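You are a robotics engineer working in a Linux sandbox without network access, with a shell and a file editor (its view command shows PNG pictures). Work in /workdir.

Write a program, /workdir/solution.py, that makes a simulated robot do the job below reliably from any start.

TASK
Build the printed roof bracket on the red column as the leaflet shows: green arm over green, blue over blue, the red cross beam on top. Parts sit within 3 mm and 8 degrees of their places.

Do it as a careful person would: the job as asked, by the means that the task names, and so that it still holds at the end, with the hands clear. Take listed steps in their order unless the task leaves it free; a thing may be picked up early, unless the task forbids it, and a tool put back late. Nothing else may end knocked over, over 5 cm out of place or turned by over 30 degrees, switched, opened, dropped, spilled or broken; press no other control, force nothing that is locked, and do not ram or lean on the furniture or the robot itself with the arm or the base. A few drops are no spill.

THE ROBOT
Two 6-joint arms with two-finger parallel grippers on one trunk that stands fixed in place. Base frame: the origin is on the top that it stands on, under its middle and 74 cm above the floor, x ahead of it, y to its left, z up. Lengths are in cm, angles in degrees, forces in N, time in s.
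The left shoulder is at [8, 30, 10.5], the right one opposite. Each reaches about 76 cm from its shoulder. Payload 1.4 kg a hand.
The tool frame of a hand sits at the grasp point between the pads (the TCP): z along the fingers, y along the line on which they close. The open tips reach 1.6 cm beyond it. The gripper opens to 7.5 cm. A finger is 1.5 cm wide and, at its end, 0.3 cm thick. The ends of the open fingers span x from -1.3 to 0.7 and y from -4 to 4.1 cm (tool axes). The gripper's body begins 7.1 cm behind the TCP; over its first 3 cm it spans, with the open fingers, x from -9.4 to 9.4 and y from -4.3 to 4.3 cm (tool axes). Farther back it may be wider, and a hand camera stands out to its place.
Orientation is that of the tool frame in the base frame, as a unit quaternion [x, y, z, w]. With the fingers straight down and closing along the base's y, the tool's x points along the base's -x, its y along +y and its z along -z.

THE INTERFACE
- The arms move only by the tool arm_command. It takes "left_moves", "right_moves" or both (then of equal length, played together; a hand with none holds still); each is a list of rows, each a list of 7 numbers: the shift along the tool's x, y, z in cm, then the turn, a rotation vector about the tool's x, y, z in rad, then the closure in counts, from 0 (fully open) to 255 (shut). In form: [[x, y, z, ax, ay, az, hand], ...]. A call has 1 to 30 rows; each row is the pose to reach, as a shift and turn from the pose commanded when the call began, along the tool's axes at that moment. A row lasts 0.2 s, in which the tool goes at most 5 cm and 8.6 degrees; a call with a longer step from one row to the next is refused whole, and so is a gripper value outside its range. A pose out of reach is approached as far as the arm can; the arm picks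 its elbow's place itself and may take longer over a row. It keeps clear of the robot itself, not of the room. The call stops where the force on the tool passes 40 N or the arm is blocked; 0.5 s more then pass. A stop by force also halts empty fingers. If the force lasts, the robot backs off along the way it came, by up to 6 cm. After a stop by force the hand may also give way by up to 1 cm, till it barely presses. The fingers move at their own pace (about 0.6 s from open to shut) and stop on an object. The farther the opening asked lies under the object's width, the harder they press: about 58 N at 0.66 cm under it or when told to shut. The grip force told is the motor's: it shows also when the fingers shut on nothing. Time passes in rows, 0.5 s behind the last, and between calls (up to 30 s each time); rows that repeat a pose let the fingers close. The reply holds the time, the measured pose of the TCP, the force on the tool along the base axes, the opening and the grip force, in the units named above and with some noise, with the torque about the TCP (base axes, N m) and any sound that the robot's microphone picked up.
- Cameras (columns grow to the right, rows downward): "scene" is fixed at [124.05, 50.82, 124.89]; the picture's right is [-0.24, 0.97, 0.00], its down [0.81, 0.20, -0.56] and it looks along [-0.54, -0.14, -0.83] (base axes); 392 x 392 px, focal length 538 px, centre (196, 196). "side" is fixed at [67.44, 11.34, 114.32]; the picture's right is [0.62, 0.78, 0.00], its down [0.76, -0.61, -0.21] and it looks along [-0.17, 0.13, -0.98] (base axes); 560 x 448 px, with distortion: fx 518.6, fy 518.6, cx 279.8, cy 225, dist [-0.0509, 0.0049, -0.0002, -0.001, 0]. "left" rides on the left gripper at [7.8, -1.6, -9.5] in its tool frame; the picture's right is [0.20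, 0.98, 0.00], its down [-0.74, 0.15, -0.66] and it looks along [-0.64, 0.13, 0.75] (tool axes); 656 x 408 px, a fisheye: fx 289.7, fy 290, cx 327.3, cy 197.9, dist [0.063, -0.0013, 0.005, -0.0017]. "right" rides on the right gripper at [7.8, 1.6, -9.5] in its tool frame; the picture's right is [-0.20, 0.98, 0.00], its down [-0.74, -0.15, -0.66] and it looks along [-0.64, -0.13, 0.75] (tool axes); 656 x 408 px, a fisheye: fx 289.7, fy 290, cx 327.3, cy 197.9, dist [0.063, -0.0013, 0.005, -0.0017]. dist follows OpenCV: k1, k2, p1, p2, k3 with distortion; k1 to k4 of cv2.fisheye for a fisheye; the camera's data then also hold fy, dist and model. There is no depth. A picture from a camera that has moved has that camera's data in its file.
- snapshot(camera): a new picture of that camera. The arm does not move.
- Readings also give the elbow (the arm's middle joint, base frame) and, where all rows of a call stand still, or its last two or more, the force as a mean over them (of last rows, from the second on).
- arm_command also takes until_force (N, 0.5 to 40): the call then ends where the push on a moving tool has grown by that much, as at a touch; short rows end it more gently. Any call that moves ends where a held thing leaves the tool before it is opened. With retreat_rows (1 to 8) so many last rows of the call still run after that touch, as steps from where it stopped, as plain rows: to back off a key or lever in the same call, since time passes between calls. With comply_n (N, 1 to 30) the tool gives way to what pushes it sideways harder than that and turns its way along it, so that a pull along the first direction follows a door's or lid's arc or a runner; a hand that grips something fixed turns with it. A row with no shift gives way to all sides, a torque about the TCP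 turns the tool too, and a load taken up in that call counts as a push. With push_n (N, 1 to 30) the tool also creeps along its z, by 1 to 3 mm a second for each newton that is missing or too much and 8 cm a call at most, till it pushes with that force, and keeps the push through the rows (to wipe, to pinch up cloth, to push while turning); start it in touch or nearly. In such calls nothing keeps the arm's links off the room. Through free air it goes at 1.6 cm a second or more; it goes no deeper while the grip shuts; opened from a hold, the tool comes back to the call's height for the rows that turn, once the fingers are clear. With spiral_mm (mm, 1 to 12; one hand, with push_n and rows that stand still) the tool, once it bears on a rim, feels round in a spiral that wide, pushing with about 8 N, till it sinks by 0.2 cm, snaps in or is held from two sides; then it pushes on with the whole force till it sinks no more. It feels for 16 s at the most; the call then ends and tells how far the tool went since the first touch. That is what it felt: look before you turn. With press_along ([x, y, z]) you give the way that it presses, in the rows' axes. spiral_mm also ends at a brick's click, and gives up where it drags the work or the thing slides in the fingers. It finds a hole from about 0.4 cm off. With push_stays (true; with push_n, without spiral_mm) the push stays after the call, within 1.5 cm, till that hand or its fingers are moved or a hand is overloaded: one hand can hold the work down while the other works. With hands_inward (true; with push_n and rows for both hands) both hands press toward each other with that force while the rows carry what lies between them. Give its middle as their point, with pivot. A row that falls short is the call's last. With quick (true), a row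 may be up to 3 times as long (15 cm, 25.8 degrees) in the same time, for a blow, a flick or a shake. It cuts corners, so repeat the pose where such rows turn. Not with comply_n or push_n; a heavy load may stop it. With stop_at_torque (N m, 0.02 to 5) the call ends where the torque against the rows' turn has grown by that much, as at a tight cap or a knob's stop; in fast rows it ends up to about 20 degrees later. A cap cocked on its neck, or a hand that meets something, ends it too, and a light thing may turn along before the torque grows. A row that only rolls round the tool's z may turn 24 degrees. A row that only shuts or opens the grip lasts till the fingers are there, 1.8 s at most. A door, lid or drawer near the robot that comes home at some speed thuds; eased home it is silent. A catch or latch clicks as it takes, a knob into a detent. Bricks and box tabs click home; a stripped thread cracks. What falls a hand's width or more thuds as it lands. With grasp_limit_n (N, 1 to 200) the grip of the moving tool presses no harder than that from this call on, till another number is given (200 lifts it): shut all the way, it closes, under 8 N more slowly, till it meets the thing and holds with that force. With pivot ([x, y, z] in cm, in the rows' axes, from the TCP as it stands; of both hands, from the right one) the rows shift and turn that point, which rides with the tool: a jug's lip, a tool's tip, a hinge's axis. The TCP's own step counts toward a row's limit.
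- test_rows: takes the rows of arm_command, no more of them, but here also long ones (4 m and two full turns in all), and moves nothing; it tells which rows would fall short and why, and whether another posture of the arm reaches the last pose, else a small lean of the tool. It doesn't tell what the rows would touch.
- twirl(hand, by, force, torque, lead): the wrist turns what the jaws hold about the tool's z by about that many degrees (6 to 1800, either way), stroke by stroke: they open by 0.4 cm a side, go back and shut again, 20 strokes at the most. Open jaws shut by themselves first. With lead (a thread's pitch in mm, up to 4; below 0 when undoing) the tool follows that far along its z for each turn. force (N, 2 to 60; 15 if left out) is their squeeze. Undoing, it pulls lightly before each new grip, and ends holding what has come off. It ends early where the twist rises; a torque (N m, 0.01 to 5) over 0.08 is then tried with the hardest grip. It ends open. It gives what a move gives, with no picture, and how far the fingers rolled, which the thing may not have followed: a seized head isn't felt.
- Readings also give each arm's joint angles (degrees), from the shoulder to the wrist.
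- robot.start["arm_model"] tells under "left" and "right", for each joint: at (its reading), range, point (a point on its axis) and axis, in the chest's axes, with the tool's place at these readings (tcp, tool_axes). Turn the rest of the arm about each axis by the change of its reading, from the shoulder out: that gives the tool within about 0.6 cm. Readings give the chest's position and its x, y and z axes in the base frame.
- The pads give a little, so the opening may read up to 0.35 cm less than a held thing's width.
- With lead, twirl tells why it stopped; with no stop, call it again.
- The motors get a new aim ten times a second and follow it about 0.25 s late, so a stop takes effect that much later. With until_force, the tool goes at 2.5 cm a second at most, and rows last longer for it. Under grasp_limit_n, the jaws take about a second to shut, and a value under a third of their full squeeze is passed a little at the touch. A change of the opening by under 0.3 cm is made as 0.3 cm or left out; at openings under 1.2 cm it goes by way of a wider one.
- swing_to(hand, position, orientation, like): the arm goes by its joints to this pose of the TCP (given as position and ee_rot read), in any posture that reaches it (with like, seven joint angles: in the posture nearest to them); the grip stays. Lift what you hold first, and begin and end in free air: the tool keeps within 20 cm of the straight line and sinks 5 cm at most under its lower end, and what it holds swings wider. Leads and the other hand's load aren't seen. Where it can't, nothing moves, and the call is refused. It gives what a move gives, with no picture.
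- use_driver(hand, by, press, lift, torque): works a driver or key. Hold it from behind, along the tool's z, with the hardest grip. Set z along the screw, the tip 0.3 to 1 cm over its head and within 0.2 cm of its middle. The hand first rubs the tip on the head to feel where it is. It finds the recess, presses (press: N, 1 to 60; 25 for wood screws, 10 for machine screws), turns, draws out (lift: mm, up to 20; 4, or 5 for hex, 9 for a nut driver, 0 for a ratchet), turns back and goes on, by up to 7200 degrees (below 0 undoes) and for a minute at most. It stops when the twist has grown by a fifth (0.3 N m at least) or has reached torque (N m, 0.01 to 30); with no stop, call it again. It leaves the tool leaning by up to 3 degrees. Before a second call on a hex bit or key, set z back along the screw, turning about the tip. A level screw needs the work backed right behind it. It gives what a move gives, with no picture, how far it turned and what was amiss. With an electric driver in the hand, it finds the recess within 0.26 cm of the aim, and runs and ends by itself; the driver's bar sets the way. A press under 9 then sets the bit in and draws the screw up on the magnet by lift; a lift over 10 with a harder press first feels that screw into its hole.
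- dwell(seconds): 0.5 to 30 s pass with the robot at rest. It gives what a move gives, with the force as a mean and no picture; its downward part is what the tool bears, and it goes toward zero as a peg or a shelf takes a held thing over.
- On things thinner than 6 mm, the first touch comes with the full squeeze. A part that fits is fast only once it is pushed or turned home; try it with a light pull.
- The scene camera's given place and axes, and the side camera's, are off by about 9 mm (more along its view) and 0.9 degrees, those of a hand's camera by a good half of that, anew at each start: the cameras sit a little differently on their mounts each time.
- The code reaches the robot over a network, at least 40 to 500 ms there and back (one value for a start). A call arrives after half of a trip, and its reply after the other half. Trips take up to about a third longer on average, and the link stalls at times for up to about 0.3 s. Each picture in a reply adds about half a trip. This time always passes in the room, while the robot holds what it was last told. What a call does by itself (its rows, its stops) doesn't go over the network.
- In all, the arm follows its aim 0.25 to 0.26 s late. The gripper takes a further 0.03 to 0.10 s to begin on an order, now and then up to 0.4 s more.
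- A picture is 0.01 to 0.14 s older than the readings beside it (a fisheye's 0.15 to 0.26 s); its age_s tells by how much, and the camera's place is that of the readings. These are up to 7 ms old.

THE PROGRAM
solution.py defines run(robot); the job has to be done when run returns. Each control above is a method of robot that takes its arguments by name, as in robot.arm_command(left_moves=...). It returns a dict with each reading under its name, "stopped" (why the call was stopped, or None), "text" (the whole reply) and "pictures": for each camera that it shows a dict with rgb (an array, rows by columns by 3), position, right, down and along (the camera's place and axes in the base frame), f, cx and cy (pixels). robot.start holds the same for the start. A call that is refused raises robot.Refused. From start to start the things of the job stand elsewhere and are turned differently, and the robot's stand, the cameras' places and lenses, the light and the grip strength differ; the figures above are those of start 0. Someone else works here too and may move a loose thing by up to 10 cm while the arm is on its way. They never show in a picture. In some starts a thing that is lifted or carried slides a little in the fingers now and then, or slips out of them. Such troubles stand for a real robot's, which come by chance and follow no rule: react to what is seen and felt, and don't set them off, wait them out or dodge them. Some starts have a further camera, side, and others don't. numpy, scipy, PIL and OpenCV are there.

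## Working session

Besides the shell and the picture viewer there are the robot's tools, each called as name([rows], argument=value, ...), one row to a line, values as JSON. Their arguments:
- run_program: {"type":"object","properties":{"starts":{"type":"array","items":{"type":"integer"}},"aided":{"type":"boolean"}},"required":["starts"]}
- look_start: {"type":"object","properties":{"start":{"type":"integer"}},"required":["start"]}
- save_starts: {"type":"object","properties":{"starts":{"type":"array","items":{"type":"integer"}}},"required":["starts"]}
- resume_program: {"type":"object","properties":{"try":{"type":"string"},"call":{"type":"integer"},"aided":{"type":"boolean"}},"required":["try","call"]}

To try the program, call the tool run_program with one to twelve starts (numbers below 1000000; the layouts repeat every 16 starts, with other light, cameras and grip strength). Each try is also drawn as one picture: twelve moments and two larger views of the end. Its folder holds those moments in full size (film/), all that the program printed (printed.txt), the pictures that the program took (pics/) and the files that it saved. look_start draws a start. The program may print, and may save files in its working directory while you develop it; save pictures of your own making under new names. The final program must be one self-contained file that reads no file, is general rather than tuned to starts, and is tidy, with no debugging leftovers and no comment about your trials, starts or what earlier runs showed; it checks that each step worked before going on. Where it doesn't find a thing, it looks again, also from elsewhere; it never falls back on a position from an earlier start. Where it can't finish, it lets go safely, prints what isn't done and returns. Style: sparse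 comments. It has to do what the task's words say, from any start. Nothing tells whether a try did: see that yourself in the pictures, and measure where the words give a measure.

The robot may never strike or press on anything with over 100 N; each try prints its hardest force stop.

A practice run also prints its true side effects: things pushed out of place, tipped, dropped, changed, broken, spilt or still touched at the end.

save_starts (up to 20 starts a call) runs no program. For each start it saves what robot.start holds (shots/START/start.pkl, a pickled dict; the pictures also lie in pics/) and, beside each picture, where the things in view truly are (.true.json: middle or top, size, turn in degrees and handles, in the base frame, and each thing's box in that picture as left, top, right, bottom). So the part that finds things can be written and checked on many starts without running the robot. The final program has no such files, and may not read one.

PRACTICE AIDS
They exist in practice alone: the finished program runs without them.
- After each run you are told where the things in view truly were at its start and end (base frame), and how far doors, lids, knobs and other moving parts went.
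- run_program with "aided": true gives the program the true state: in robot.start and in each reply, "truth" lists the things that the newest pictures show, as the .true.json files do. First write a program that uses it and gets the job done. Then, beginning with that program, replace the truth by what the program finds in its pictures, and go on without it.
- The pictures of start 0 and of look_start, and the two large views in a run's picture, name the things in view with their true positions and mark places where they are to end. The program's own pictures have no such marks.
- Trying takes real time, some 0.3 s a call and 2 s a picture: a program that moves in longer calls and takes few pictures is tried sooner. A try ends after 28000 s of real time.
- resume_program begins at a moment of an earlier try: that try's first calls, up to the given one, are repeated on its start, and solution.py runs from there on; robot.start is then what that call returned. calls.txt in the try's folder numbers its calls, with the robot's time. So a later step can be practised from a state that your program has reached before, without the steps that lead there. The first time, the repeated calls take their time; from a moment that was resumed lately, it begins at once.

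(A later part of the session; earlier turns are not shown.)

```bash
cd /workdir && cat s/e_arm.py s/z_dev.py s/build.sh; cat w/fake.py w/fakeall.sh w/u8.py
```

```text
# ---------------------------------------------------------------- moving

class Arm:
    """Moves one arm so that its readings follow given postures."""

    def __init__(self, robot, hand):
        self.robot, self.hand, self.closure = robot, hand, 0
        self.read(robot.start)
        self.lose_track()

    def read(self, reply):
        self.reply, self.q, self.gap = reply, read_joints(reply, self.hand), reply[self.hand + '_finger_gap']

    def lose_track(self):
        self.aim, self.wanted, self.in_step = self.q, self.q, False

    def get_in_step(self):
        """Rows count from the commanded pose, which only an absolute move makes known again."""
        T = links(self.hand, self.aim)[3]
        try:
            self.read(self.robot.swing_to(hand=self.hand, position=T[:3, 3].tolist(),
                                          orientation=Rotation.from_matrix(T[:3, :3]).as_quat().tolist(),
                                          like=list(self.reply[self.hand + '_joint angles'])))
            self.in_step = True
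        except self.robot.Refused:
            pass

    def play(self, aims, **options):
        for first in range(0, len(aims), 30):
            chunk = np.array(aims[first:first + 30])
            rows = log(inv(links(self.hand, self.aim)[3]) @ links(self.hand, chunk)[3]).tolist()
            try:
                self.read(self.robot.arm_command(**{self.hand + '_moves': [r + [self.closure] for r in rows]}, **options))
            except self.robot.Refused as refusal:
                self.lose_track()
                raise Setback(str(refusal))
            self.aim = chunk[-1]
            short = [key for key in self.reply if 'out of reach' in key]
            if self.reply['stopped'] or short:
                self.lose_track()
                raise Setback(self.reply['stopped'] or short[0])

    def paced(self, postures, pace):
        """The path in rows of `pace` cm, shorter ones near its ends."""
        tools = links(self.hand, postures)[3]
        steps = log(inv(tools[:-1]) @ tools[1:])
        lengths = np.maximum(norm(steps[:, :3], axis=1), 27 * norm(steps[:, 3:], axis=1))
        rows = np.r_[0, np.cumsum(lengths / pace + 1e-9)]
        count = int(np.ceil(rows[-1])) + 2
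        speed = np.minimum(np.minimum(np.arange(count) + 1, count - np.arange(count)), 2.5)
        at = np.cumsum(speed) / speed.sum() * rows[-1]
        return np.stack([np.interp(at, rows, joint) for joint in postures.T], 1)

    def travel(self, legs):
        aims = np.vstack([self.paced(q, np.clip(1.1 * np.minimum(free[1:], free[:-1]), .7, 3.2)) for q, free in legs])
        aims += np.linspace(1, 0, len(aims))[:, None] * (self.aim - legs[0][0][0])
        self.wanted = legs[-1][0][-1]
        self.play(list(aims) + [aims[-1]])

    def glide(self, postures, pace, gain=0.):
        """Goes along, making up for `gain` times the error that the last move left."""
        offset = self.aim - self.wanted + gain * (self.wanted - self.q)
        aims = self.paced(postures, pace) + offset
        self.wanted = postures[-1]
        self.play(aims)

    def nudge(self, goal):
        self.wanted = goal
        self.play([self.aim + np.clip(.8 * (goal - self.q), -3 * DEG, 3 * DEG)] * 2)

    def shake(self, postures):
        self.play(postures + self.aim - self.wanted)

    def open(self, gap):
        self.closure = int(np.clip(255 * (1 - gap / 7.5), 0, 255))
        self.play([self.aim])

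    def shut(self):
        self.closure = 255
        self.play([self.aim], grasp_limit_n=40)

    def snapshot(self):
        return self.robot.snapshot(camera=self.hand)['pictures'][self.hand]


# ---------------------------------------------------------------- DEV
import pickle, time, traceback
np.set_printoptions(precision=2, suppress=True, linewidth=190)
_LOG, _TXT, _T = [], open('dev.txt', 'w'), [0.]
def dev(*a):
    print('%4d %6.1f' % (len(_LOG), _T[0]), *a, file=_TXT, flush=True)
class _Rec:
    def __init__(s, robot):
        s.r, s.start, s.Refused = robot, robot.start, robot.Refused
    def __getattr__(s, name):
        def call(**kw):
            try:
                r = getattr(s.r, name)(**kw)
            except s.r.Refused as e:
                _LOG.append((name, kw, e.args)); dev('REFUSED', name, e); raise
            _T[0] = r.get('time_s', _T[0])
            k = dict(r)
            if k.get('pictures'):
                k['pictures'] = {c: {**p, 'rgb': cv2.imencode('.png', p['rgb'])[1]} for c, p in k['pictures'].items()}
            _LOG.append((name, kw, k))
            if r.get('stopped') or r.get('sound') or r.get('sounds'): dev('STOPPED', r.get('stopped'), r.get('sound'), r.get('sounds'))
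            return r
        return call
def _wrap(cls, name, before=None, after=None):
    f = getattr(cls, name)
    def g(self, *a, **k):
        if before: before(self, *a, **k)
        r = f(self, *a, **k)
        if after: after(self, r, *a, **k)
        return r
    setattr(cls, name, g)
def _mm(e): return '[%s]' % ' '.join('%.1f' % x for x in e / np.array([.1, .1, .1, DEG, DEG, DEG]))
def _short(k): return 'P' if k == 'base' else ''.join(w[0] for w in k.split()[:2]).upper()
_STATES = []
def _looked(s, r, **k):
    sc = s.scene
    _STATES.append((len(_LOG), s.arm.q, s.arm.gap, sc.errors.copy(), [(p.kind, p.T, p.place, p is sc.held) for p in sc.parts]))
    odd = ['%s%s:%.2f/%d' % (_short(p.kind), '' if p.place is None else p.place, *v) for p, v in s.seen.items() if v[1] >= 15 and v[0] < .7]
    h = sc.held
    dev('  look n=%d' % len(sc.parts), 'held %.2f/%d %s' % (*s.seen[h], _mm(log(h.T @ inv(getattr(s, '_held0', h.T))))) if h else '', *odd)
def _fault(s, p):
    n = s.nominal(p.place)
    return _mm(log(inv(n) @ nearest_twin(p.kind, p.T, n)))
def _filled(s, r, i):
    if i in s.built():
        p = s.built()[i]
        dev('PLACED', i, p.kind, _fault(s, p), 'goal', _mm(log(inv(s.nominal(i)) @ s.goal(i))), s.seen.get(p))
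def _picked(s, r, part, *a):
    s._held0 = part.T; dev('  gap', s.arm.gap)
_wrap(Handler, 'look', after=_looked)
_wrap(Handler, 'pick', lambda s, p, g, *a: dev('PICK', *a, p.kind, p.T[:3, 3], 'grasp', g[:3, 3], 'lean %.0f' % (np.arcsin(-(p.T @ g)[2, 0]) / DEG), s.scene.joints_for(p.T @ g)[0] // DEG), _picked)
_wrap(Handler, 'bring', lambda s, goal, *a, **k: dev('PUT', goal()[:3, 3], 'tilt %.0f' % (np.arccos(min(1, goal()[2, 2])) / DEG)))
_wrap(Handler, 'glide', after=lambda s, r, T, *a, **k: dev('    glide', _mm(np.r_[(s.tool() - T)[:3, 3], log(s.tool() @ inv(T))[3:]])))
_wrap(Handler, 'home_in', after=lambda s, r, T, *a: dev('    home %.2f' % (10 * r), _mm(np.r_[(s.tool() - T)[:3, 3], log(s.tool() @ inv(T))[3:]])))
_wrap(Arm, 'travel', after=lambda s, r, legs: dev('    travel', len(legs), 'free %.1f' % min(f.min() for q, f in legs), (s.q - s.wanted) / DEG))
_wrap(Handler, 'tipped', after=lambda s, r: dev('    tipped %.2f' % r))
_wrap(Handler, 'wiggle', after=lambda s, r, f: dev('WIGGLE', s.scene.held.kind, _mm(np.r_[(s.tool() @ s.scene.held.T - f)[:3, 3], 0, 0, 0])))
_wrap(Handler, 'drag', lambda s, p, c, pull: dev('DRAG', p.kind, p.T[:3, 3], 'r %.1f' % norm(p.T[:2, 3] - FOOT[s.arm.hand][:2]), pull, s.scene.joints_for(c)[0] // DEG, 'yaw %.0f' % ((heading(p.T) - np.arctan2(pull[1], pull[0])) / DEG % 180)))
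_wrap(Handler, 'sweep', lambda s, p, g, T, E, st: dev('SWEEP', 'arc %.0f slope %.0f' % (heading(inv(T) @ E) / DEG, np.arccos(min(1, T[2, 2])) / DEG), p.kind, p.T[:3, 3], 'r %.1f' % norm(p.T[:2, 3] - FOOT[s.arm.hand][:2]), st, s.scene.joints_for(T @ g)[0] // DEG), lambda s, r, p, *a: dev('SWEPT', p in s.scene.parts, s.seen.get(p), p.T[:3, 3], 'r %.1f' % norm(p.T[:2, 3] - FOOT[s.arm.hand][:2])))
_wrap(Scene, 'adopt', after=lambda s, r, kind, *a: dev('ADOPT', r, kind, s.parts[-1].centre(), 'up', s.parts[-1].T[2, :3]))
_wrap(Handler, 'expect', after=lambda s, r, p, T: dev('EXPECT', p.kind, p in s.scene.parts, s.seen.get(p), p.centre() - T[:3, 3]))
_wrap(Builder, 'search', lambda s: dev('SEARCH', s.scene.missing()))
_wrap(Builder, 'audit', after=lambda s, r: dev('AUDIT', *['%d%s' % (p.place, _fault(s, p)) for p in s.faults()]))
_wrap(Builder, 'fill', after=_filled)
_wrap(Builder, '__init__', after=lambda s, r, *a: globals().update(_B=s))
_wrap(Setback, '__init__', lambda s, *a: dev('SETBACK', *a))
_run = run
def run(robot):
    t = time.process_time(), time.time()
    try:
        _run(_Rec(robot))
    except BaseException:
        dev(traceback.format_exc()); print(traceback.format_exc()[-400:])
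    finally:
        print('calls', len(_LOG), 'looks', len(_STATES), 'sim %.0f cpu %.0f real %.0f' % (_T[0], time.process_time() - t[0], time.time() - t[1]))
        pickle.dump((robot.start, _LOG, _STATES, _B.scene.leaflet, _B.arm.hand), open('log.pkl', 'wb'))
        if _B.scene.of_kind('base'):
            for i, p in sorted(_B.built().items()): dev('END', i, p.kind, _fault(_B, p))
#!/bin/bash
# build.sh [final] : concatenates the modules into solution.py (with the dev hooks unless "final")
cd /workdir
python - "$@" <<'PY'
import glob,sys
src='\n\n\n'.join(open(f).read().rstrip('\n') for f in sorted(glob.glob('s/[a-y]_*.py')))+'\n'
for extra in sys.argv[1:]:
    if extra!='final': src+='\n\n'+open(extra).read()
if 'final' not in sys.argv: src+=open('s/z_dev.py').read()
compile(src,'solution.py','exec');open('solution.py','w').write(src);print(src.count('\n'),'lines')
PY
# kinematic stand-in (no pictures): checks planning and job logic on the true layouts
from p1 import *
class Fake:
    class Refused(Exception): pass
    def __init__(s,st): s.start=st;s.n=0;s.rows=0
def make(s):
    sc,room,base=true_scene(s);st=pickle.load(open(f'/workdir/shots/{s}/start.pkl','rb'))
    b=Builder.__new__(Builder);b.scene,b.room,b.handled,b.seen=sc,room,Counter(),{};b.gain=None;b.jams=Counter();b.view=View(st['pictures'][sc.hand],np.ones(3,np.float32));b.setbacks=Counter();b.lane=None;b.regrip=b.doubtful=False;b.tipped=lambda:0;b.left_as_is=set()
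    class A(Arm):
        def play(a,aims,**k):
            a.robot.n+=1;a.robot.rows+=len(aims)
            T=links(a.hand,np.vstack([a.aim,aims]))[3];d=log(inv(T[:-1])@T[1:])
            assert norm(d[:,:3],axis=1).max()<4.9 and norm(d[:,3:],axis=1).max()<8.5*DEG,d
            a.aim=a.q=np.array(aims[-1]);a.gap=7.5*(1-a.closure/255) if a.closure<255 else a.width
        def get_in_step(a): a.in_step=True
    b.arm=A(Fake(st),sc.hand);b.arm.width=0;b.arm.q=b.arm.aim=b.arm.wanted=tower(0,0)
    m=Map.__new__(Map);m.centre=FOOT[sc.hand][:2]+(15,0);P=grid(m.centre,m.HALF,0,m.CELL)
    sg=1 if sc.hand=='left' else -1;n=np.array([1,-sg,0])/2**.5
    edge=max(apply(p.T,p.shapes[0].corners).dot(n).max() for p in sc.parts)+3
    m.room=np.clip(edge-2-P@n,0,None);sc.table=m
    b.survey=lambda:None
    def look(**k): b.seen={p:(1,99) for p in sc.parts}
    b.look=look;pick=b.pick
    def pk(p,g,*a): b.arm.width=span(p.kind,g)-.1;b.trace.append(sol_short(p.kind)+('~' if a and a[0]>.81 else '*' if a else ''));pick(p,g,*a)
    drag=b.drag
    def dg(p,c,pull): b.arm.width=0;b.trace.append('d%s%.0f-%.0f@%.0f/%.0f'%(sol_short(p.kind),norm(p.T[:2,3]-FOOT[sc.hand][:2]),norm(pull),np.degrees(np.arccos(np.clip(unit(pull[:2])@unit(FOOT[sc.hand][:2]-p.T[:2,3]),-1,1))),np.degrees(np.arccos(-c[2,2]))));drag(p,c,pull)
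    b.drag=dg;sweep=b.sweep
    def sw(p,g,T,E,st): r=norm(p.T[:2,3]-FOOT[sc.hand][:2]);sweep(p,g,T,E,st);b.trace.append(('SW' if abs(heading(inv(T)@E))<.01 else 'ARC')+('^' if T[2,2]<.995 else '')+'%.0f>%.0f/%.0f'%(r,norm(p.T[:2,3]-FOOT[sc.hand][:2]),norm(st)))
    b.sweep=sw
    b.pick=pk;b.trace=[]
    return b
def sol_short(k): return ''.join(w[0] for w in k.split()[:2]).upper()
if __name__=='__main__':
  for s in map(int,sys.argv[1:]):
    t=time.time();b=make(s)
    try: b.build();b.withdraw()
    except (Stuck,Setback) as e: print('STUCK',e)
    print(s,' '.join(b.trace),'calls',b.arm.robot.n,'rows',b.arm.robot.rows,'t%.0f'%(time.time()-t),flush=True)
export OMP_NUM_THREADS=1 OPENBLAS_NUM_THREADS=1
(python fake.py 0 1 2 3 4 5 6 7 > f0.txt 2>&1 & sleep 3; python fake.py 8 9 10 11 12 13 14 15 > f1.txt 2>&1; wait); cat f0.txt f1.txt | uniq -c | cut -c5-200
# helper moves the base at random: does the fake build finish?
from plan_view import *
rng=np.random.default_rng(int(sys.argv[1]));full=len(sys.argv)>3
for t in range(int(sys.argv[2])):
    s=int(rng.integers(16));b=make(s);base=b.base();sp=b.free_space(base);tb=b.scene.table
    plate=box(np.linspace(-7,7,11),np.linspace(-7,7,11),[0]);n=0
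    for _ in range(300):
        a,d=rng.uniform(0,7),rng.uniform(4,10);T=shift(d*np.cos(a),d*np.sin(a))@base.T@turn(Z,rng.uniform(-20,20)*DEG)
        if tb.lookup(np.minimum(sp,tb.room),apply(T,plate)).min()>.4:
            n+=1
            if not b.buildable(T,2): break
    else: print(s,'always fine',n);continue
    base.T=T;t0=time.time();pol=lambda:'%.0f/%.0f'%(b.remoteness(base),(heading(base.T)-np.arctan2(*(base.centre()-FOOT[b.arm.hand])[1::-1]))/DEG%90);p0=pol()
    try: r=b.move_base()
    except Setback as e: r=e
    print(s,'1 in',n,p0,r,pol(),'moved %.1f %.0f'%(distance(T,base.T),heading(inv(T)@base.T)/DEG),'t%.0f'%(time.time()-t0),flush=True)
    if full:
        try: b.build();b.withdraw()
        except (Stuck,Setback) as e: print('STUCK',e)
        print('  ',' '.join(b.trace),flush=True)
```

```bash
cd /workdir/w && sed -i 's/b.left_as_is=set()/b.left_as_is=set();b.site=None/' fake.py && export OMP_NUM_THREADS=1 OPENBLAS_NUM_THREADS=1 && ../s/build.sh && (timeout 560 python u8.py 1 4 full > o1.txt 2>&1 & timeout 560 python u8.py 2 4 full > o2.txt 2>&1; wait); cat o1.txt o2.txt | uniq -c | cut -c5-220
```

```text
2494 lines
  1 7 1 in 1 49/51 True 44/49 moved 4.5 -0 t4
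  1    B B* CB* CB ARC69>66/11 SW66>65/2 CB SW^65>55/11 B* C SG SB B B B B LG LB B B B B CB
  1 8 1 in 5 45/46 True 43/48 moved 2.1 -0 t1
  1    B B* CB* CB ARC69>58/11 SW^58>51/10 B* C SG SB B B B B LG LB B B B B CB
  1 5 1 in 4 48/40 True 43/39 moved 4.5 -0 t2
  1    B B* CB SW66>54/12 B* CB ARC70>58/12 SW^58>52/8 B* CB ARC76>70/12 ARC70>60/12 B* C SG SB B B B B LG LB B B B B CB
  1 9 1 in 5 47/57 True 44/46 moved 3.4 -9 t2
  1    B CB* CB ARC64>57/7 B* CB ARC75>71/12 ARC71>68/4 CB ARC68>66/12 CB SW^66>56/10 CB SW^56>54/4 B* C SG SB B B B B LG LB B B B B CB
  1 13 1 in 15 44/71 True 41/72 moved 3.0 0 t1
  1    B CB* CB SW66>69/3 SW^69>61/8 B* C SG SB B B B B LG LB B B B B* B CB
  1 4 1 in 3 44/19 True 41/18 moved 3.0 -0 t2
  1    B B* CB ARC51>47/7 B* CB SW^70>58/12 CB ARC58>51/9 B* CB ARC73>66/12 ARC66>55/12 B* C SG SB B B B B LG LB B B B B CB
  1 8 1 in 5 47/26 True 44/44 moved 3.0 18 t4
  1    B B* CB* CB ARC69>58/11 SW^58>57/2 B* C SG SB B B B B LG LB B B B B CB
  1 6 1 in 4 43/75 True 41/76 moved 2.1 -0 t3
  1    B B* B* B* CB* C SG SB B B B B LG LB B B B B CB
```

```bash
cd /workdir && cat s/d_room.py
```

```text
# ---------------------------------------------------------------- keeping clear

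def balls(radius, xs, ys, zs):
    return np.pad(box(xs, ys, zs), ((0, 0), (0, 1)), constant_values=radius)


def finger_balls():
    rows = [balls(1.5, np.linspace(-8.2, -.3, 7), [1.3], [-5.6])]
    for z in (1.45, 1.1, .7, .25, -.3, -1, -1.8, -2.7, -3.6):
        front, back, inner, outer = (np.interp(-z, -FINGER_SECTIONS[:, 0], FINGER_SECTIONS[:, k]) for k in (1, 2, 3, 4))
        r = (outer - inner) / 2
        rows.append(balls(r, np.linspace(front - r, back + r, 4 if z > .5 else 6), [inner + r], [z]))
    return np.vstack(rows)


# The arm as balls (x, y, z, radius) in the frames of its links, and one finger.
LINK_BALLS = [np.vstack([balls(2.9, [0], [0], np.arange(8, 24, 1.5)), balls(4, [0], [0], [UPPER])]),
              balls(3.5, np.linspace(5, FORE, 10), [0], [FORE_RISE]),
              balls(3.6, [0, 3, 6], [0], [-WRIST, -3.5]),
              np.vstack([balls(1.8, np.linspace(-8, -.5, 5), np.linspace(-2.9, 2.9, 4), [-8.6]),
                         balls(3.3, [-4.4], [0], [-11.5, -14, -16.6]), balls(1.5, [1.5, 3.5], [0], [-10.3])])]
CAMERA_BALLS = np.array([[8.4, 1.7, -10.3, 1.9], [5.8, 1.2, -10.3, 1.5]])
FINGER_BALLS = finger_balls()
FAR = 3.
TOWER = np.array([0, -5, 68, 86, 0, 0]) * DEG
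Solid = namedtuple('Solid', 'shape T padding', defaults=[0.])
Load = namedtuple('Load', 'kind T')


def within_limits(q):
    return np.clip(q, np.maximum(LOWEST + DEG, (-9, -9, STRAIGHT + 10 * DEG, -9, -9, -9)), HIGHEST - DEG)


def solids_of(kind, T, padding=0.):
    return [Solid(shape, T, padding) for shape in SHAPES[kind]]


class Room:
    """Tells how far the arm and its load stay from everything else, and finds ways through."""

    def __init__(self, scene, idle_hand, idle_q):
        self.scene, self.random = scene, np.random.default_rng(0)
        self.hand_balls = np.vstack([LINK_BALLS[3], CAMERA_BALLS * (1, np.sign(scene.mount[1, 3]), 1, 1)])
        idle = np.vstack([apply(T, b[:, :3]) for T, b in zip(links(idle_hand, idle_q), LINK_BALLS)]
                         + [FOOT[idle_hand], links(idle_hand, idle_q)[3][:3, 3]])
        foot = shift(*FOOT[scene.hand][:2])
        pieces = [(idle[:, None] + box((-6, 6), (-5, 5), (-4, 4))).reshape(-1, 3),
                  discs((4.6, 0), (4.6, 9), sides=12), discs((4.6, 9), (5.3, 20), (5.3, 90), sides=12),
                  apply(foot, box((-4.5, 4.5), (-10.5, 10.5), (0, 1.5))), apply(foot, discs((4.5, 0), (4.5, 7), sides=8))]
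        self.robot = [Solid(Shape(OTHER, [piece], step=9), np.eye(4)) for piece in pieces]
        self.stray_base = Shape(OTHER, [discs((19, 0), (19, 2.2), (12, 8.3), sides=12)], step=9)
        self.stray_part = Shape(OTHER, [discs((19, 0), (19, 2.5), sides=12)], step=9)

    def solids(self, without=()):
        scene = self.scene
        solids = self.robot + [s for p in scene.parts if p is not scene.held and p not in without
                               for s in solids_of(p.kind, p.T)]
        if scene.leaflet is not None:
            solids.append(Solid(LEAFLET, scene.leaflet))
        return solids + [Solid(self.stray_base if kind == 'base' else self.stray_part, shift(*scene.last_seen[kind][:2]))
                         for kind in scene.missing() if kind in scene.last_seen and (kind == 'base' or not scene.held)]

    def gaps(self, q, opening, solids, load=None):
        """For each posture the free distance, up to FAR, to each solid, to the arm itself and to the table."""
        frames = self.scene.links(q)
        half = np.broadcast_to(opening, len(q)) / 2
        groups = list(zip(frames, LINK_BALLS[:3] + [self.hand_balls]))
        groups += [(frames[3] @ shift(y=side * half), FINGER_BALLS * (1, side, 1, 1)) for side in (-1, 1)]
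        if load:
            shape = SHAPES[load.kind][0]
            groups.append((frames[3] @ load.T, np.pad(shape.points[::8], ((0, 0), (0, 1)), constant_values=.1)))
        free = np.full((len(q), len(solids) + 2), FAR)
        limits = np.array([(c.min(0), c.max(0)) for s in solids for c in [apply(s.T, s.shape.corners)]]).reshape(-1, 2, 3)
        for k, (frame, spheres) in enumerate(groups):
            P, r = apply(frame, spheres[:, :3]), spheres[:, 3]
            reach = r.max() + FAR
            near = ((P.min(1)[:, None] - reach < limits[:, 1]) & (P.max(1)[:, None] + reach > limits[:, 0])).all(2)
            for i in np.flatnonzero(near.any(0)):
                rows = np.flatnonzero(near[:, i])
                n, m = np.nonzero(norm(P[rows] - np.clip(P[rows], *limits[i]), axis=2) < r + FAR)
                shape, T, padding = solids[i]
                np.minimum.at(free[:, i], rows[n], shape.distance(apply(inv(T), P[rows[n], m])) - r[m] - padding)
            if k > 1:
                local = apply(inv(frames[0]), P)
                beside = norm(local - np.clip(local, 0, (0, 0, UPPER)), axis=2) - r - 4.5
                free[:, -2] = np.minimum(free[:, -2], beside.min(1))
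            free[:, -1] = np.minimum(free[:, -1], (P[..., 2] - r).min(1))
        return free

    def apart(self, a, b):
        """A rough measure of how far the hand travels between postures."""
        weights = np.array([25, 20, 15, 12, 12, 9])
        return distance(links(self.scene.hand, a)[3], links(self.scene.hand, b)[3]) + .5 * norm((a - b) * weights, axis=-1)

    def stations(self, start, goal, count):
        random, ends = self.random, self.scene.tool(np.array([start, goal]))
        above = shift(z=np.array([1.5, 3, 5, 8, 12]))[:, None] @ ends
        moves = random.normal(size=(count, 6)) * random.uniform(.2, 1, (count, 1)) * (6, 6, 6, .3, .3, .3)
        around_ends = [shift(*m[:2], abs(m[2])) @ ends[i % 2] @ exp(m * (0, 0, 0, 1, 1, 1)) for i, m in enumerate(moves)]
        q, slack = self.scene.joints_for(np.concatenate([above.reshape(-1, 4, 4), around_ends]))
        between = start + (goal - start) * np.clip(random.uniform(-.15, 1.15, (count, 1)), 0, 1)
        between += (TOWER - between) * (0, 1, 1, 1, 1, 0) * random.uniform(0, 1, (count, 1)) ** 1.5
        between += random.normal(size=(count, 6)) * random.uniform(0, 1, (count, 1)) * np.array([8, 8, 10, 14, 12, 12]) * DEG
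        return np.vstack([q[slack > DEG], within_limits(between)])

    def thread(self, ends, clear):
        """Stations through narrow places: trees of free legs grow from both ends until they meet."""
        nodes, ways, random = ends, [[0], [1]], self.random
        for side in [0, 1] * 20:
            mine, others = ([i for i, way in enumerate(ways) if way[0] == s] for s in (side, 1 - side))
            joins = others[-3:] + list(random.choice(others, 3))
            nearby = nodes[random.choice(mine[-40:], 40)] + random.normal(size=(40, 6)) * np.array([8, 10, 14, 18, 20, 25]) * DEG
            targets = np.vstack([nodes[joins], within_limits(nearby), self.stations(*ends, 4)[-4:]])
            lengths = self.apart(targets[:, None], nodes[mine])
            origins, lengths = np.array(mine)[lengths.argmin(1)], lengths.min(1) + 1e-6
            legs, done, alive = targets - nodes[origins], np.zeros(len(targets)), np.arange(len(targets))
            while len(alive):
                onward = np.minimum(1, done[alive] + 1.2 / lengths[alive])
                free = clear(nodes[origins[alive]] + onward[:, None] * legs[alive])
                done[alive[free]] = onward[free]
                alive = alive[free & (onward < 1)]
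            for k, join in enumerate(joins):
                if done[k] == 1:
                    return nodes[ways[origins[k]][1:] + ways[join][1:]]
            grown = np.flatnonzero(done * lengths > 2)
            ways += [ways[origins[k]] + [len(ways) + n] for n, k in enumerate(grown)]
            nodes = np.vstack([nodes, nodes[origins[grown]] + .8 * done[grown, None] * legs[grown]])
        return nodes[:0]

    def route(self, start, goal, opening, load=None):
        """Straight legs in joint space, each as postures with their free distances."""
        solids, ends, table = self.solids(), np.array([start, goal]), self.scene.table
        tight = self.gaps(ends, opening, solids, load)

        def inland(q):
            return table.lookup(table.room, (self.scene.tool(q) @ load.T)[:, :3, 3]) if load else np.full(len(q), 9.)

        def check(q, extra=0.):
            free = self.gaps(q, opening, solids, load)
            away = self.apart(q[:, None], ends)[..., None]
            needed = np.minimum(margin, (tight - .15 + margin / 15 * away).min(1))
            over_table = inland(q) >= np.minimum(5 * (margin - 1), (inland(ends) - 1 + away[..., 0] / 10).min(1))
            return (free >= needed + extra).all(1) & over_table, free.min(1)

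        for count, margin in ((30, 1.8), (50, 1.8), (0, 1.8), (0, 1.3), (0, .8)):
            nodes = self.stations(start, goal, count) if count else self.thread(ends, lambda q: check(q, .1)[0])
            nodes = np.vstack([ends, nodes[check(nodes)[0]]])
            cost, legs = self.apart(nodes[:, None], nodes) + 2, {}
            for _ in range(2 * count or 400):
                before = dijkstra(cost, indices=0, return_predecessors=True)[1]
                if before[1] < 0:
                    break
                way = [1]
                while way[0]:
                    way.insert(0, before[way[0]])
                for i, j in zip(way, way[1:]):
                    if (i, j) not in legs:
                        q = np.linspace(nodes[i], nodes[j], 3 + int(cost[i, j] / 1.5))
                        clear, free = check(q)
                        if not clear.all():
                            cost[i, j] = cost[j, i] = np.inf
                            break
                        legs[i, j] = q, free
                else:
                    return [legs[leg] for leg in zip(way, way[1:])]
        raise Setback('no free way')


# ---------------------------------------------------------------- grasps

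PAD_MIDDLE = np.array([-.4, 0, .7])
PAD = np.array([[x, 0, z] for z in np.arange(1.5, -1, -.2) for x in np.arange(.4, max(-1.9, z - 2.2), -.2)])
WIDTH = {kind: 1.74 if kind == 'cross beam' else 2 * shapes[-1].high[1] for kind, shapes in SHAPES.items()}
SPARE, LIFT = .8, 3.5


def span(kind, grasps):
    """How wide the part is between the fingers in each grasp."""
    widths = np.array([.8, WIDTH[kind], 2.41] if 'arm' in kind else [WIDTH[kind]] * 3)
    return widths[np.abs(grasps[..., :3, 1]).argmax(-1)]


def grasp_table(kind, frames, middle=PAD_MIDDLE, least=.6):
    """Tool poses, in the part's frame, that close along the y of the frames, and how well each holds the part."""
    poses = (np.array(frames)[:, None] @ turn(Y, np.arange(0, 360, 7.5) * DEG) @ DOWN @ shift(*-middle)).reshape(-1, 4, 4)
    pads = apply(poses @ shift(y=span(kind, poses) / 2 - .05), PAD)
    touch = SHAPES[kind][-1].distance(pads.reshape(-1, 3)).reshape(len(poses), -1) < 0
    area = touch.sum(1) * .04
    centre = (apply(poses, PAD) * touch[..., None]).sum(1) / touch.sum(1, keepdims=True).clip(1)
    merits = np.minimum(area, 2.6) / 1.3 - .15 * norm(centre[:, :2], axis=1) * (span(kind, poses) > 1)
    return poses[area > least], merits[area > least]


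def usual_grasps(kind):
    half = int(SHAPES[kind][0].high[0])
    along = {'base': [0], 'block': [0], 'cap': [-1.6, 0, 1.6]}.get(kind, np.arange(1 - half, half, 1 if half < 7 else 1.5))
    heights = {'base': (5, 5.8), 'block': (1.15, 1.4, 1.65), 'cap': (1.7, 2.1)}.get(kind, (1.25, 1.55, 1.85))
    return grasp_table(kind, [side @ shift(x, 0, z) for side in QUARTER[:1 + (kind == 'block')] for x in along for z in heights])


def tumbled_grasps(kind):
    """Grasps of a part that lies otherwise than upright. An arm on its side can only be set upright by a peg."""
    if 'arm' not in kind:
        across, heights = ((-.7, -.35, 0, .35, .7), (.6, .9, 1.3)) if kind == 'block' else ((-1.6, 0, 1.6), (1.2, 1.7, 2.1))
        return grasp_table(kind, [side @ shift(x, 0, z) for side in QUARTER[:1 + (kind == 'block')] for x in across for z in heights])
    peg = SHAPES[kind][0].high[0] - PEG_INSET
    body = grasp_table(kind, [shift(x, y, 1.2) @ turn(X, angle) for x in (-2.8, 2.8)
                              for y, angle in ((-.4, np.pi / 2), (.4, np.pi / 2), (0, 0))])
    pegs = grasp_table(kind, [shift(x, y, z) @ QUARTER[1] for x in (-peg, peg) for y in (-.36, -.18, 0, .18, .36)
                              for z in (2.95, 3.02, 3.1)], np.array([0, 0, 1.6]), .15)
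    return np.concatenate([body[0], pegs[0]]), np.r_[body[1], 12 * np.minimum(pegs[1] - .3, 0)]


GRASPS = {kind: usual_grasps(kind) for kind in SHAPES}
TUMBLED_GRASPS = {kind: GRASPS[kind] if kind in ('base', 'cross beam') else tumbled_grasps(kind) for kind in GRASPS}


def grasps_at(kind, T):
    return (GRASPS if T[2, 2] > .8 else TUMBLED_GRASPS)[kind]


def twins(kind):
    return np.array(QUARTER[::4 // FOLDS[kind]])


def spare_for(skew):
    return SPARE + 1.8 * abs(skew)


def skewed(kind, grasps, angle):
    """Grasps of an upright part with one finger higher than the other. The closing fingers tip the part to suit."""
    frames = shift(z=1.5) @ turn(Z, np.arctan2(-grasps[:, 0, 1], grasps[:, 1, 1]))
    rise = (WIDTH[kind] + spare_for(angle)) / 2 * abs(np.sin(angle))
    return shift(z=rise) @ frames @ turn(X, angle) @ inv(frames) @ grasps


def rate(room, kind, T, grasps, solids, ease=0., spare=SPARE):
    """How well each grasp suits the part at this pose (-inf: not at all), and the turn of the part that suits best."""
    tools = T @ twins(kind)[:, None] @ grasps
    score = np.full(tools.shape[:2], -np.inf)
    index = np.argwhere(tools[..., 2, 2] < -.4)
    lifted = shift(z=np.linspace(0, LIFT, 4))[:, None] @ tools[tuple(index.T)]
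    q, slack = room.scene.joints_for(lifted)
    slack = slack.min(0) / DEG
    alive, free = np.flatnonzero(slack > 2 - 10 * ease), np.full(len(index), FAR)
    widths = span(kind, grasps)[index[:, 1]]
    for postures in q:
        if len(alive):
            gaps = room.gaps(postures[alive], widths[alive] + spare, solids + solids_of(kind, T)) + ease
            gaps[:, -3] += .25 * (widths[alive] < 1)
            free[alive] = np.minimum(free[alive], np.delete(gaps, (-3, -1), 1).min(1))
            alive = alive[(gaps.min(1) > .2) & (gaps[:, -3] > .3) & (gaps[:, -1] > .28)]
    lean = np.arcsin(-lifted[0, alive, 2, 0]) / (45 * DEG)
    score[tuple(index[alive].T)] = (np.minimum(free[alive], 1.2) + np.minimum(slack[alive] / 8, 1)
                                    - .6 * (lean - .1) ** 2 - 2.2)
    return score.max(0), twins(kind)[score.argmax(0)]


SHUT_TIPS = np.array([[x, side * np.interp(z, (-2, 0, 1.6), (1., .53, .2)), z] for side in (-1, 1)
                      for z in np.arange(1.6, -1.5, -.25) for x in np.linspace(.5, max(-3.5, z - 2.1), 9)])
PRESS = .8


def drags(room, part):
    """Tool poses in which the flat of the shut fingers bears on the part's top, where it does, and their merits."""
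    scene, centre, shape = room.scene, part.centre(), part.shapes[0]
    out = centre - FOOT[scene.hand]
    frame = shift(*centre[:2], apply(part.T, shape.corners)[:, 2].max()) @ turn(Z, np.arctan2(out[1], out[0]))
    ahead, aside, swing, pitch, roll = np.array(list(itertools.product(
        np.arange(.8, 4.4, .5), np.arange(-1.5, 1.6, .5), (-24, -12, 0, 12, 24), range(38, 75, 4),
        (-110, -100, -90, -80, -70, 70, 80, 90, 100, 110)))).T
    tools = (frame @ shift(ahead, aside) @ turn(Z, swing * DEG) @ turn(Y, -pitch * DEG) @ DOWN @ turn(Z, roll * DEG)
             @ shift(z=-1.6))
    slack = scene.joints_for(tools)[1]
    keep = room.random.permutation(np.flatnonzero(slack > 0))[:4000]
    tools, sky = tools[keep], apply(inv(part.T), centre[None] + (0, 0, 1000))[0]
    sight = apply(inv(part.T) @ tools, SHUT_TIPS) - sky
    drops = shape.cast(sky, unit(sight).reshape(-1, 3)).reshape(sight.shape[:2]) - norm(sight, axis=2)
    first, drop = drops.argmin(1), np.minimum(drops.min(1), 9)
    tools = shift(z=-drop) @ tools
    touch = (apply(tools, SHUT_TIPS[first, None])[:, 0] - centre) * (1, 1, 0)
    slack = scene.joints_for(shift(z=np.array([[-PRESS], [0], [2.5]])) @ tools)[1].min(0) / DEG
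    on_flat = 1.6 - SHUT_TIPS[first, 2]
    # The part can't tip sideways if the flat is close above it on both sides of its middle.
    across, close = apply(inv(frame) @ tools, SHUT_TIPS)[..., 1], drops < drop[:, None] + .35
    cover = np.minimum(np.where(close, across, -3).max(1), np.where(close, -across, -3).max(1))
    merits = (.8 * np.minimum(on_flat, .8) + .4 * np.minimum(on_flat, 2) + 1.2 * np.minimum(cover, 1.3)
              - .01 * np.abs(np.abs(roll[keep]) - 90) - .015 * pitch[keep] + .05 * np.minimum(slack, 10))
    usable = (drop < 9) & (norm(touch, axis=1) > .7) & (slack > 0)
    return tools[usable], touch[usable], merits[usable]
```

```bash
cd /workdir/w && cat ev.sh; bash ev.sh 023/34 | head -90
```

```text
# ev.sh run/start [from to] : main events
f=/workdir/runs/${1/\//_start}/dev.txt
grep -v "glide\|travel\|home\|gap\|tipped 0\|  look n=[0-9]* [^h]\|look n=[0-9]* $" $f | awk -v a=${2:-0} -v b=${3:-99999} '$1>=a && $1<=b && $1+0==$1' | sed 's/  */ /g' | cut -c1-${4:-130} | awk '{k=$0;sub(/^ ?[0-9]+ [0-9.]+/,"",k)} k!=p{print} {p=k}'
 30 61.9 PICK 0.8 block [53.26 22.36 0.01] grasp [-0.57 0. 1.97] lean 15 [-10. 49. 57. 67. 12. 62.]
 44 86.5 PUT [ 17.26 -11.79 0. ] tilt 0
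 46 91.6 look n=15 held 1.00/63 [0.7 0.4 -0.7 0.1 0.3 0.2]
 53 102.4 PICK 0.8 block [65.75 27.53 -0.01] grasp [-0.74 0. 1.96] lean 38 [ -1. 55. 52. 36. -10. -15.]
 66 127.2 PUT [30.37 -3.08 0. ] tilt 0
 68 133.5 look n=15 held 0.93/67 [1.0 0.2 0.2 0.1 -0.6 0.2] B:0.59/46
 75 144.2 PICK cross beam [60.24 52.68 0. ] grasp [-9.78 0. 1.76] lean 45 [ 30. 29. 100. 9. -20. -24.]
 90 176.1 SWEEP arc 27 slope 0 block [73.59 39.07 -0.01] r 68.2 [-10.58 -5.46 0. ] [-3. 62. 41. 32. 10. 8.]
 92 181.5 look n=15 held 0.98/188 [-0.5 0.6 -0.4 0.3 0.3 0.5]
 98 197.0 look n=15 held 0.87/190 [-0.5 0.6 -0.4 0.3 0.3 0.5]
 98 197.0 SWEPT True (0.7619047619047619, 42) [62.97 33.75 -0.01] r 57.1
 98 197.0 PUT [57.97 52.14 0. ] tilt 0
 100 201.0 look n=15 held 0.99/189 [-0.5 0.6 -0.5 0.3 0.3 0.5]
 107 211.7 PICK 0.8 block [62.98 33.75 -0.01] grasp [-0.74 0. 1.96] lean 38 [-1. 53. 55. 41. 22. 30.]
 119 232.6 PUT [24.64 2.33 0. ] tilt 0
 121 238.0 look n=15 held 0.94/65 [-1.4 0.2 -1.3 0.1 0.6 -0.1] B:0.57/42 B:0.56/54
 128 249.1 PICK cross beam [58.31 52.34 0. ] grasp [-9.74 0. 1.86] lean 38 [ 28. 28. 98. 18. -13. -20.]
 139 280.1 SWEEP arc 27 slope 0 block [74.82 56.48 -0.02] r 73.7 [-10.02 6.44 0. ] [ 7. 59. 42. 46. 20. 26.]
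 141 284.0 look n=15 held 0.95/177 [-0.3 0.4 -0.9 0.0 0.2 0.1]
 147 299.7 look n=15 held 0.97/177 [-0.2 0.5 -0.9 0.0 0.2 0.1]
 147 299.7 SWEPT True (0.7741935483870968, 31) [65.24 62.69 -0.02] r 67.7
 147 299.7 SWEEP arc -23 slope 0 block [65.24 62.69 -0.02] r 67.7 [-7.36 -6.69 0. ] [31. 55. 51. 38. 14. 15.]
 149 304.2 look n=15 held 0.96/177 [-0.2 0.5 -0.9 0.0 0.2 0.1]
 155 319.4 look n=15 held 0.97/183 [3.1 0.5 2.1 0.1 0.1 0.2]
 155 319.4 SWEPT True (0.7105263157894737, 38) [57.55 55.71 -0.01] r 57.6
 155 319.4 PUT [63.64 48.7 0. ] tilt 0
 157 324.9 look n=15 held 0.95/185 [3.1 0.5 2.1 0.1 0.1 0.2]
 164 335.7 PICK cross beam [63.82 48.68 -0. ] grasp [-8.28 0. 1.76] lean 45 [ 25. 36. 89. 13. -20. -24.]
 177 368.4 SWEEP arc 27 slope 0 block [80.58 44.49 -0.01] r 76.0 [-8.01 8.81 0. ] [-1. 57. 51. 31. 18. 18.]
 179 372.0 look n=15 held 0.97/206 [-0.2 0.5 -0.2 0.0 0.3 0.1]
 185 389.7 look n=15 held 0.78/204 [-0.1 0.4 -0.3 -0.0 0.4 0.1]
 185 389.7 SWEPT True (0.7209302325581395, 43) [72.96 52.9 -0.01] r 70.8
 185 389.7 SWEEP arc 0 slope 0 block [72.96 52.9 -0.01] r 70.8 [-9.66 2.58 0. ] [ 18. 63. 39. 38. -24. -29.]
 187 393.9 look n=15 held 0.88/206 [-0.2 0.5 -0.2 -0.0 0.4 0.1]
 193 410.0 look n=15 held 0.96/204 [-0.1 0.5 -0.2 -0.0 0.3 0.1]
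 193 410.0 SWEPT True (0.825, 40) [63.7 55.23 -0.02] r 63.0
 193 410.0 PUT [62.5 38.91 0. ] tilt 0
 195 418.0 look n=15 held 0.98/213 [-0.5 0.5 -0.6 -0.2 3.4 0.1]
 202 428.9 PICK 0.8 cross beam [62.58 39.2 0.01] grasp [-8.24 0. 1.86] lean 38 [ 16. 34. 89. 24. -19. -28.]
 216 449.3 PUT [66.22 43.04 0. ] tilt 0
 218 451.4 look n=15 held 0.80/211 [-0.2 0.4 -1.2 -0.0 0.9 0.5] P:0.62/74
 225 460.8 PICK cross beam [66.15 43.17 0. ] grasp [-0. -9.78 1.76] lean 45 [-3. 50. 62. 40. 36. 47.]
 239 491.6 SWEEP arc 0 slope 10 block [63.7 55.24 -0.01] r 63.0 [-7.3 -9.52 0. ] [11. 58. 45. 35. 21. 33.]
 241 495.6 look n=15 held 0.92/188 [0.1 0.5 -0.5 0.1 0.1 0.4]
 247 511.2 look n=15 held 0.84/188 [0.1 0.5 -0.5 0.1 0.1 0.4]
 247 511.2 SWEPT True (0.8541666666666666, 48) [56.87 46.39 -0.01] r 53.4
 247 511.2 PUT [62.09 38.21 0. ] tilt 0
 249 513.9 look n=15 held 0.89/189 [0.1 0.5 -0.5 0.1 0.2 0.4]
 256 524.5 PICK 0.8 cross beam [62.33 38.29 0.01] grasp [-0. -3.74 1.86] lean 38 [ 13. 42. 75. 29. -19. -28.]
 271 545.3 PUT [64.6 49.83 0. ] tilt 0
 273 547.5 look n=15 held 0.92/312 [0.6 0.2 -0.6 -0.0 0.4 0.0]
 280 558.3 PICK 0.8 block [56.78 46.34 0.01] grasp [ 0.7 -0. 2.06] lean 30 [ 22. 55. 48. 61. -26. -59.]
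 291 576.2 PUT [51.71 59.7 0. ] tilt 0
 293 582.0 look n=15 held 0.98/66 [3.2 0.2 -0.5 0.2 -3.2 0.1]
 300 590.4 PICK cap [17.6 6.36 -0. ] grasp [ 2.09 -0. 2.34] lean 7 [-64. 2. 125. 47. -8. -51.]
 312 613.9 PUT [45.95 33.98 7.26] tilt 0
 314 619.7 look n=15 held 0.97/67 [-0.2 0.3 0.5 -0.3 -0.0 0.4]
 318 624.5 look n=15 held 0.97/78 [-0.2 0.3 0.6 -0.4 -0.0 0.4]
 326 634.1 PLACED 0 cap [-1.2 -0.3 0.1 0.1 -0.2 0.2] goal [0.0 -0.0 0.0 -0.0 -0.0 -0.0] (0.9918032786885246, 122)
 326 634.1 PICK short green arm [35.27 19.27 0. ] grasp [-5.57 0. 2.12] lean 15 [-28. 5. 123. 44. 10. 51.]
 339 654.2 PUT [45.89 33.88 9.07] tilt 0
 340 655.3 STOPPED stopped in row 1 (left hand): the held thing left the tool; the commanded pose is now the measured one None Non
 340 655.3 SETBACK stopped in row 1 (left hand): the held thing left the tool; the commanded pose is now the measured one
 340 655.3 SEARCH ['short green arm']
 353 684.8 ADOPT True short green arm [34.04 16.86 0.94] up [0. 1. 0.05]
 359 700.1 AUDIT
 359 700.1 PICK 0.8 short green arm [33.01 18.03 0.85] grasp [-4.8 1.19 3.36] lean -12 [-38. 34. 87. 71. 0. -14.]
 372 725.6 PUT [13.16 9.22 0.39] tilt 26
 374 729.8 look n=15 held 0.88/185 [-0.1 0.3 0.4 -0.1 2.1 -0.0]
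 381 740.4 EXPECT short green arm True (1.0, 118) [0.41 0.68 1.55]
 381 740.4 PICK short green arm [13.27 9.2 0. ] grasp [-5.57 0. 2.12] lean 15 [-79. -21. 143. 46. 7. 41.]
 392 761.7 PUT [45.94 33.97 9.04] tilt 0
 394 765.7 look n=15 held 0.83/23 [-0.8 0.2 -1.1 -0.2 1.0 0.3]
 398 770.7 look n=15 held 0.79/24 [-0.8 0.2 -1.1 -0.2 1.2 0.3]
 407 787.1 WIGGLE short green arm [3.3 3.1 7.4 0.0 0.0 0.0]
 407 787.1 SETBACK the short green arm does not go in
 408 789.0 PUT [45.82 33.96 9.04] tilt 0
 410 790.5 look n=15 held 0.83/24 [-0.8 0.1 -1.3 -0.3 1.4 0.2]
 414 795.6 look n=15 held 0.83/24 [-0.7 0.1 -1.4 -0.3 1.5 0.2]
 421 810.0 WIGGLE short green arm [3.9 2.2 7.1 0.0 0.0 0.0]
 421 810.0 SETBACK the short green arm does not go in
 422 812.0 PUT [45.92 34.07 9.04] tilt 0
 424 813.4 look n=15 held 0.81/26 [-0.7 0.0 -1.6 -0.5 1.7 0.2]
 428 818.4 look n=15 held 0.81/27 [-0.6 -0.0 -1.6 -0.5 1.8 0.2]
 432 829.6 WIGGLE short green arm [3.4 2.1 3.4 0.0 0.0 0.0]
 434 837.4 WIGGLE short green arm [4.3 2.1 7.2 0.0 0.0 0.0]
 434 837.4 SETBACK the short green arm does not go in
 435 839.3 PUT [45.92 33.85 9.03] tilt 0
 437 840.7 look n=15 held 0.77/26 [-0.6 -0.0 -1.7 -0.6 1.9 0.2]
 441 845.5 look n=15 held 0.81/26 [-0.5 -0.0 -1.8 -0.6 2.0 0.1] C0:0.53/64
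```

```bash
cd /workdir/w && awk '$1>=392 && $1<=470' ../runs/023_start34/dev.txt | cut -c1-150 | head -120; cat rel.py; cat multi.py
```

```text
 392  761.7   gap 1.74
 392  761.7 PUT [45.94 33.97  9.04] tilt 0
 393  765.7     travel 1 free 3.0 [ 0.03 -0.44  0.88 -0.33 -0.2  -0.01]
 394  765.7   look n=15 held 0.83/23 [-0.8 0.2 -1.1 -0.2 1.0 0.3]
 395  768.1     glide [-0.9 0.1 -2.2 -0.4 0.7 0.0]
 396  769.5     glide [0.2 0.6 0.7 0.3 -0.1 0.1]
 397  770.7     glide [-0.1 -1.0 -0.6 -0.1 -0.4 0.1]
 398  770.7   look n=15 held 0.79/24 [-0.8 0.2 -1.1 -0.2 1.2 0.3]
 403  776.1     home 0.28 [0.0 0.3 -0.2 -0.0 0.1 -0.1]
 404  777.9     glide [1.8 2.2 3.5 0.4 -0.3 0.0]
 405  779.3     glide [2.6 2.2 5.8 0.7 -0.8 -0.1]
 405  779.3     tipped 0.00
 406  780.5     glide [2.6 2.7 6.6 0.6 -0.9 0.0]
 407  787.1 WIGGLE short green arm [3.3 3.1 7.4 0.0 0.0 0.0]
 407  787.1 SETBACK the short green arm does not go in
 408  789.0 PUT [45.82 33.96  9.04] tilt 0
 409  790.5     travel 1 free 2.9 [-0.02 -0.07  0.56 -0.32  0.26  0.17]
 410  790.5   look n=15 held 0.83/24 [-0.8 0.1 -1.3 -0.3 1.4 0.2]
 411  792.9     glide [-0.3 -0.4 -2.4 0.1 0.7 -0.1]
 412  794.4     glide [0.2 0.0 -0.3 0.1 -0.1 -0.0]
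 413  795.6     glide [-0.1 0.2 -0.1 0.1 -0.3 -0.0]
 414  795.6   look n=15 held 0.83/24 [-0.7 0.1 -1.4 -0.3 1.5 0.2]
 417  798.9     home 0.31 [-0.1 -0.0 1.2 -0.1 0.0 0.1]
 418  800.7     glide [1.7 -0.1 3.6 0.1 -0.3 0.1]
 419  802.0     glide [1.9 1.4 5.9 0.2 -0.9 0.3]
 419  802.0     tipped 0.00
 420  803.4     glide [2.3 1.1 6.4 0.3 -1.0 0.2]
 421  810.0 WIGGLE short green arm [3.9 2.2 7.1 0.0 0.0 0.0]
 421  810.0 SETBACK the short green arm does not go in
 422  812.0 PUT [45.92 34.07  9.04] tilt 0
 423  813.4     travel 1 free 2.7 [-0.08 -0.02  0.52 -0.31  0.18  0.16]
 424  813.4   look n=15 held 0.81/26 [-0.7 0.0 -1.6 -0.5 1.7 0.2]
 425  815.8     glide [0.2 0.8 -2.5 0.2 0.7 0.2]
 426  817.2     glide [-1.5 -0.2 0.8 0.0 -0.1 -0.1]
 427  818.4     glide [-0.0 -0.4 -0.2 0.0 -0.4 -0.1]
 428  818.4   look n=15 held 0.81/27 [-0.6 -0.0 -1.6 -0.5 1.8 0.2]
 429  819.7     home 0.39 [0.0 0.4 0.8 -0.0 0.0 -0.0]
 430  821.5     glide [1.2 -0.1 3.8 0.2 -0.3 -0.2]
 431  822.9     glide [1.8 0.8 6.4 0.4 -0.6 -0.1]
 432  829.6 WIGGLE short green arm [3.4 2.1 3.4 0.0 0.0 0.0]
 432  829.6     tipped 0.00
 433  830.8     glide [3.2 1.8 6.6 0.5 -1.2 0.2]
 434  837.4 WIGGLE short green arm [4.3 2.1 7.2 0.0 0.0 0.0]
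 434  837.4 SETBACK the short green arm does not go in
 435  839.3 PUT [45.92 33.85  9.03] tilt 0
 436  840.7     travel 1 free 2.8 [ 0.32 -0.14  0.53 -0.2  -0.2  -0.25]
 437  840.7   look n=15 held 0.77/26 [-0.6 -0.0 -1.7 -0.6 1.9 0.2]
 438  843.0     glide [-0.4 -0.4 -1.0 -0.1 0.6 0.1]
 439  844.4     glide [1.4 -0.7 0.9 0.1 -0.3 -0.2]
 440  845.5     glide [2.8 0.7 2.7 0.2 -1.4 0.0]
 441  845.5   look n=15 held 0.81/26 [-0.5 -0.0 -1.8 -0.6 2.0 0.1] C0:0.53/64
 449  853.7     home 2.11 [1.6 0.5 2.3 0.1 -0.7 -0.2]
 450  855.5     glide [0.3 -0.0 8.8 0.0 -0.9 -0.2]
 451  862.0 WIGGLE short green arm [0.4 -0.6 7.9 0.0 0.0 0.0]
 451  862.0 SETBACK the short green arm does not go in
 452  864.0 PUT [46.03 33.96  9.04] tilt 0
 453  865.8     travel 1 free 0.4 [-0.13  0.26  0.3  -0.04 -0.23  0.03]
 454  865.8   look n=15 held 0.96/23 [-1.2 0.3 -1.0 -0.4 3.2 0.6]
 455  868.1     glide [-1.0 -0.2 -2.8 -0.3 0.6 -0.0]
 456  869.5     glide [-0.6 -0.3 0.0 -0.2 0.2 -0.1]
 457  870.6     glide [0.3 0.6 1.1 0.4 -0.1 -0.1]
 458  870.6   look n=15 held 0.80/25 [-0.6 0.2 -0.6 -0.6 2.6 0.7]
 466  878.8     home 0.47 [-0.1 0.2 0.0 0.1 0.1 0.1]
 467  880.5     glide [1.4 0.8 6.1 0.2 -0.7 0.2]
 468  887.1 WIGGLE short green arm [0.4 1.2 0.7 0.0 0.0 0.0]
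 468  887.1     tipped 0.00
 469  888.5     glide [0.8 1.2 1.0 0.1 -0.2 0.3]
 470  889.7     glide [0.7 0.8 2.0 0.1 -0.2 0.2]
# believed minus true position of the held part relative to the base, at each picture near the base (mm; radial, tangential, z, yaw)
from show import *
for run in sys.argv[1:]:
    R=load_run(run.replace('/','_start'));st,LOG,ST,leaf,h=R;out=[]
    for n,q,gap,err,parts in ST:
        held=[p for p in parts if p[3]];base=[p for p in parts if p[0]=='base']
        tr=LOG[n-1][2].get('truth')
        if not held or not base or not tr: continue
        sc,q,gap=scene_at(R,n);k=held[0][0];T=sc.tool(q)@held[0][1];B=base[0][1]
        c=apply(T,SHAPES[k][0].centre[None])[0]
        if norm(c[:2]-B[:2,3])>11: continue
        t=[x for x in tr if NAME.get(x['name'],x['name'])==k];tb=[x for x in tr if x['name']=='column base']
        if not t or not tb: continue
        t=min(t,key=lambda x:norm(np.array(x['centre'])-c));tb=tb[0]
        th=heading(B)-tb['yaw']*DEG;th=(th+np.pi/4)%(np.pi/2)-np.pi/4
        d=np.array(t['centre'])-[*tb['centre'][:2],0];d=turn(Z,th)[:3,:3]@d
        e=(c-B[:3,3]*(1,1,0))-d;a=np.arctan2(*(B[:2,3]-FOOT[h][:2])[::-1]);e=turn(Z,-a)[:3,:3]@e
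        y=(heading(T)-th-t['yaw']*DEG+np.pi/4)%(np.pi/2)-np.pi/4
        out.append('%d %s z%.1f [%.1f %.1f %.1f] y%.1f'%(n,''.join(w[0] for w in k.split()[:2]).upper(),T[2,3],*(10*e),y/DEG))
    print(run,' | '.join(out))
# multi.py [-s -c -k -n] run:idx ... ; overlay of the state BEFORE the look if idx ends with b
from show import *
a=argparse.ArgumentParser();a.add_argument('items',nargs='+');a.add_argument('-s',type=float,default=1.)
a.add_argument('-c',default=None);a.add_argument('-n',action='store_true');a.add_argument('-k',type=int,default=2);a=a.parse_args()
ims=[];RR={}
for it in a.items:
    run,n=it.split(':');run=run.replace('/','_start');b=n.endswith('b');n=int(n.rstrip('b'))
    R=RR.setdefault(run,None) or load_run(run);RR[run]=R;g=gain_of(R[1],R[4])
    sc,q,gap=scene_at(R,n,b);v=View(picture(R[1],n,R[4]),g)
    im=cv2.resize(np.clip(v.image,0,255).astype(np.uint8)[:,:,::-1],None,fx=a.s,fy=a.s,interpolation=cv2.INTER_CUBIC) if a.n else overlay(v,sc,q,gap,a.s)
    if a.c: x0,y0,x1,y1=[int(int(x)*a.s) for x in a.c.split(',')];im=im[y0:y1,x0:x1]
    im=np.ascontiguousarray(im);cv2.putText(im,it,(4,16),0,.5,(255,255,0),1);ims.append(im)
sheet(ims,min(a.k,len(ims)))
```

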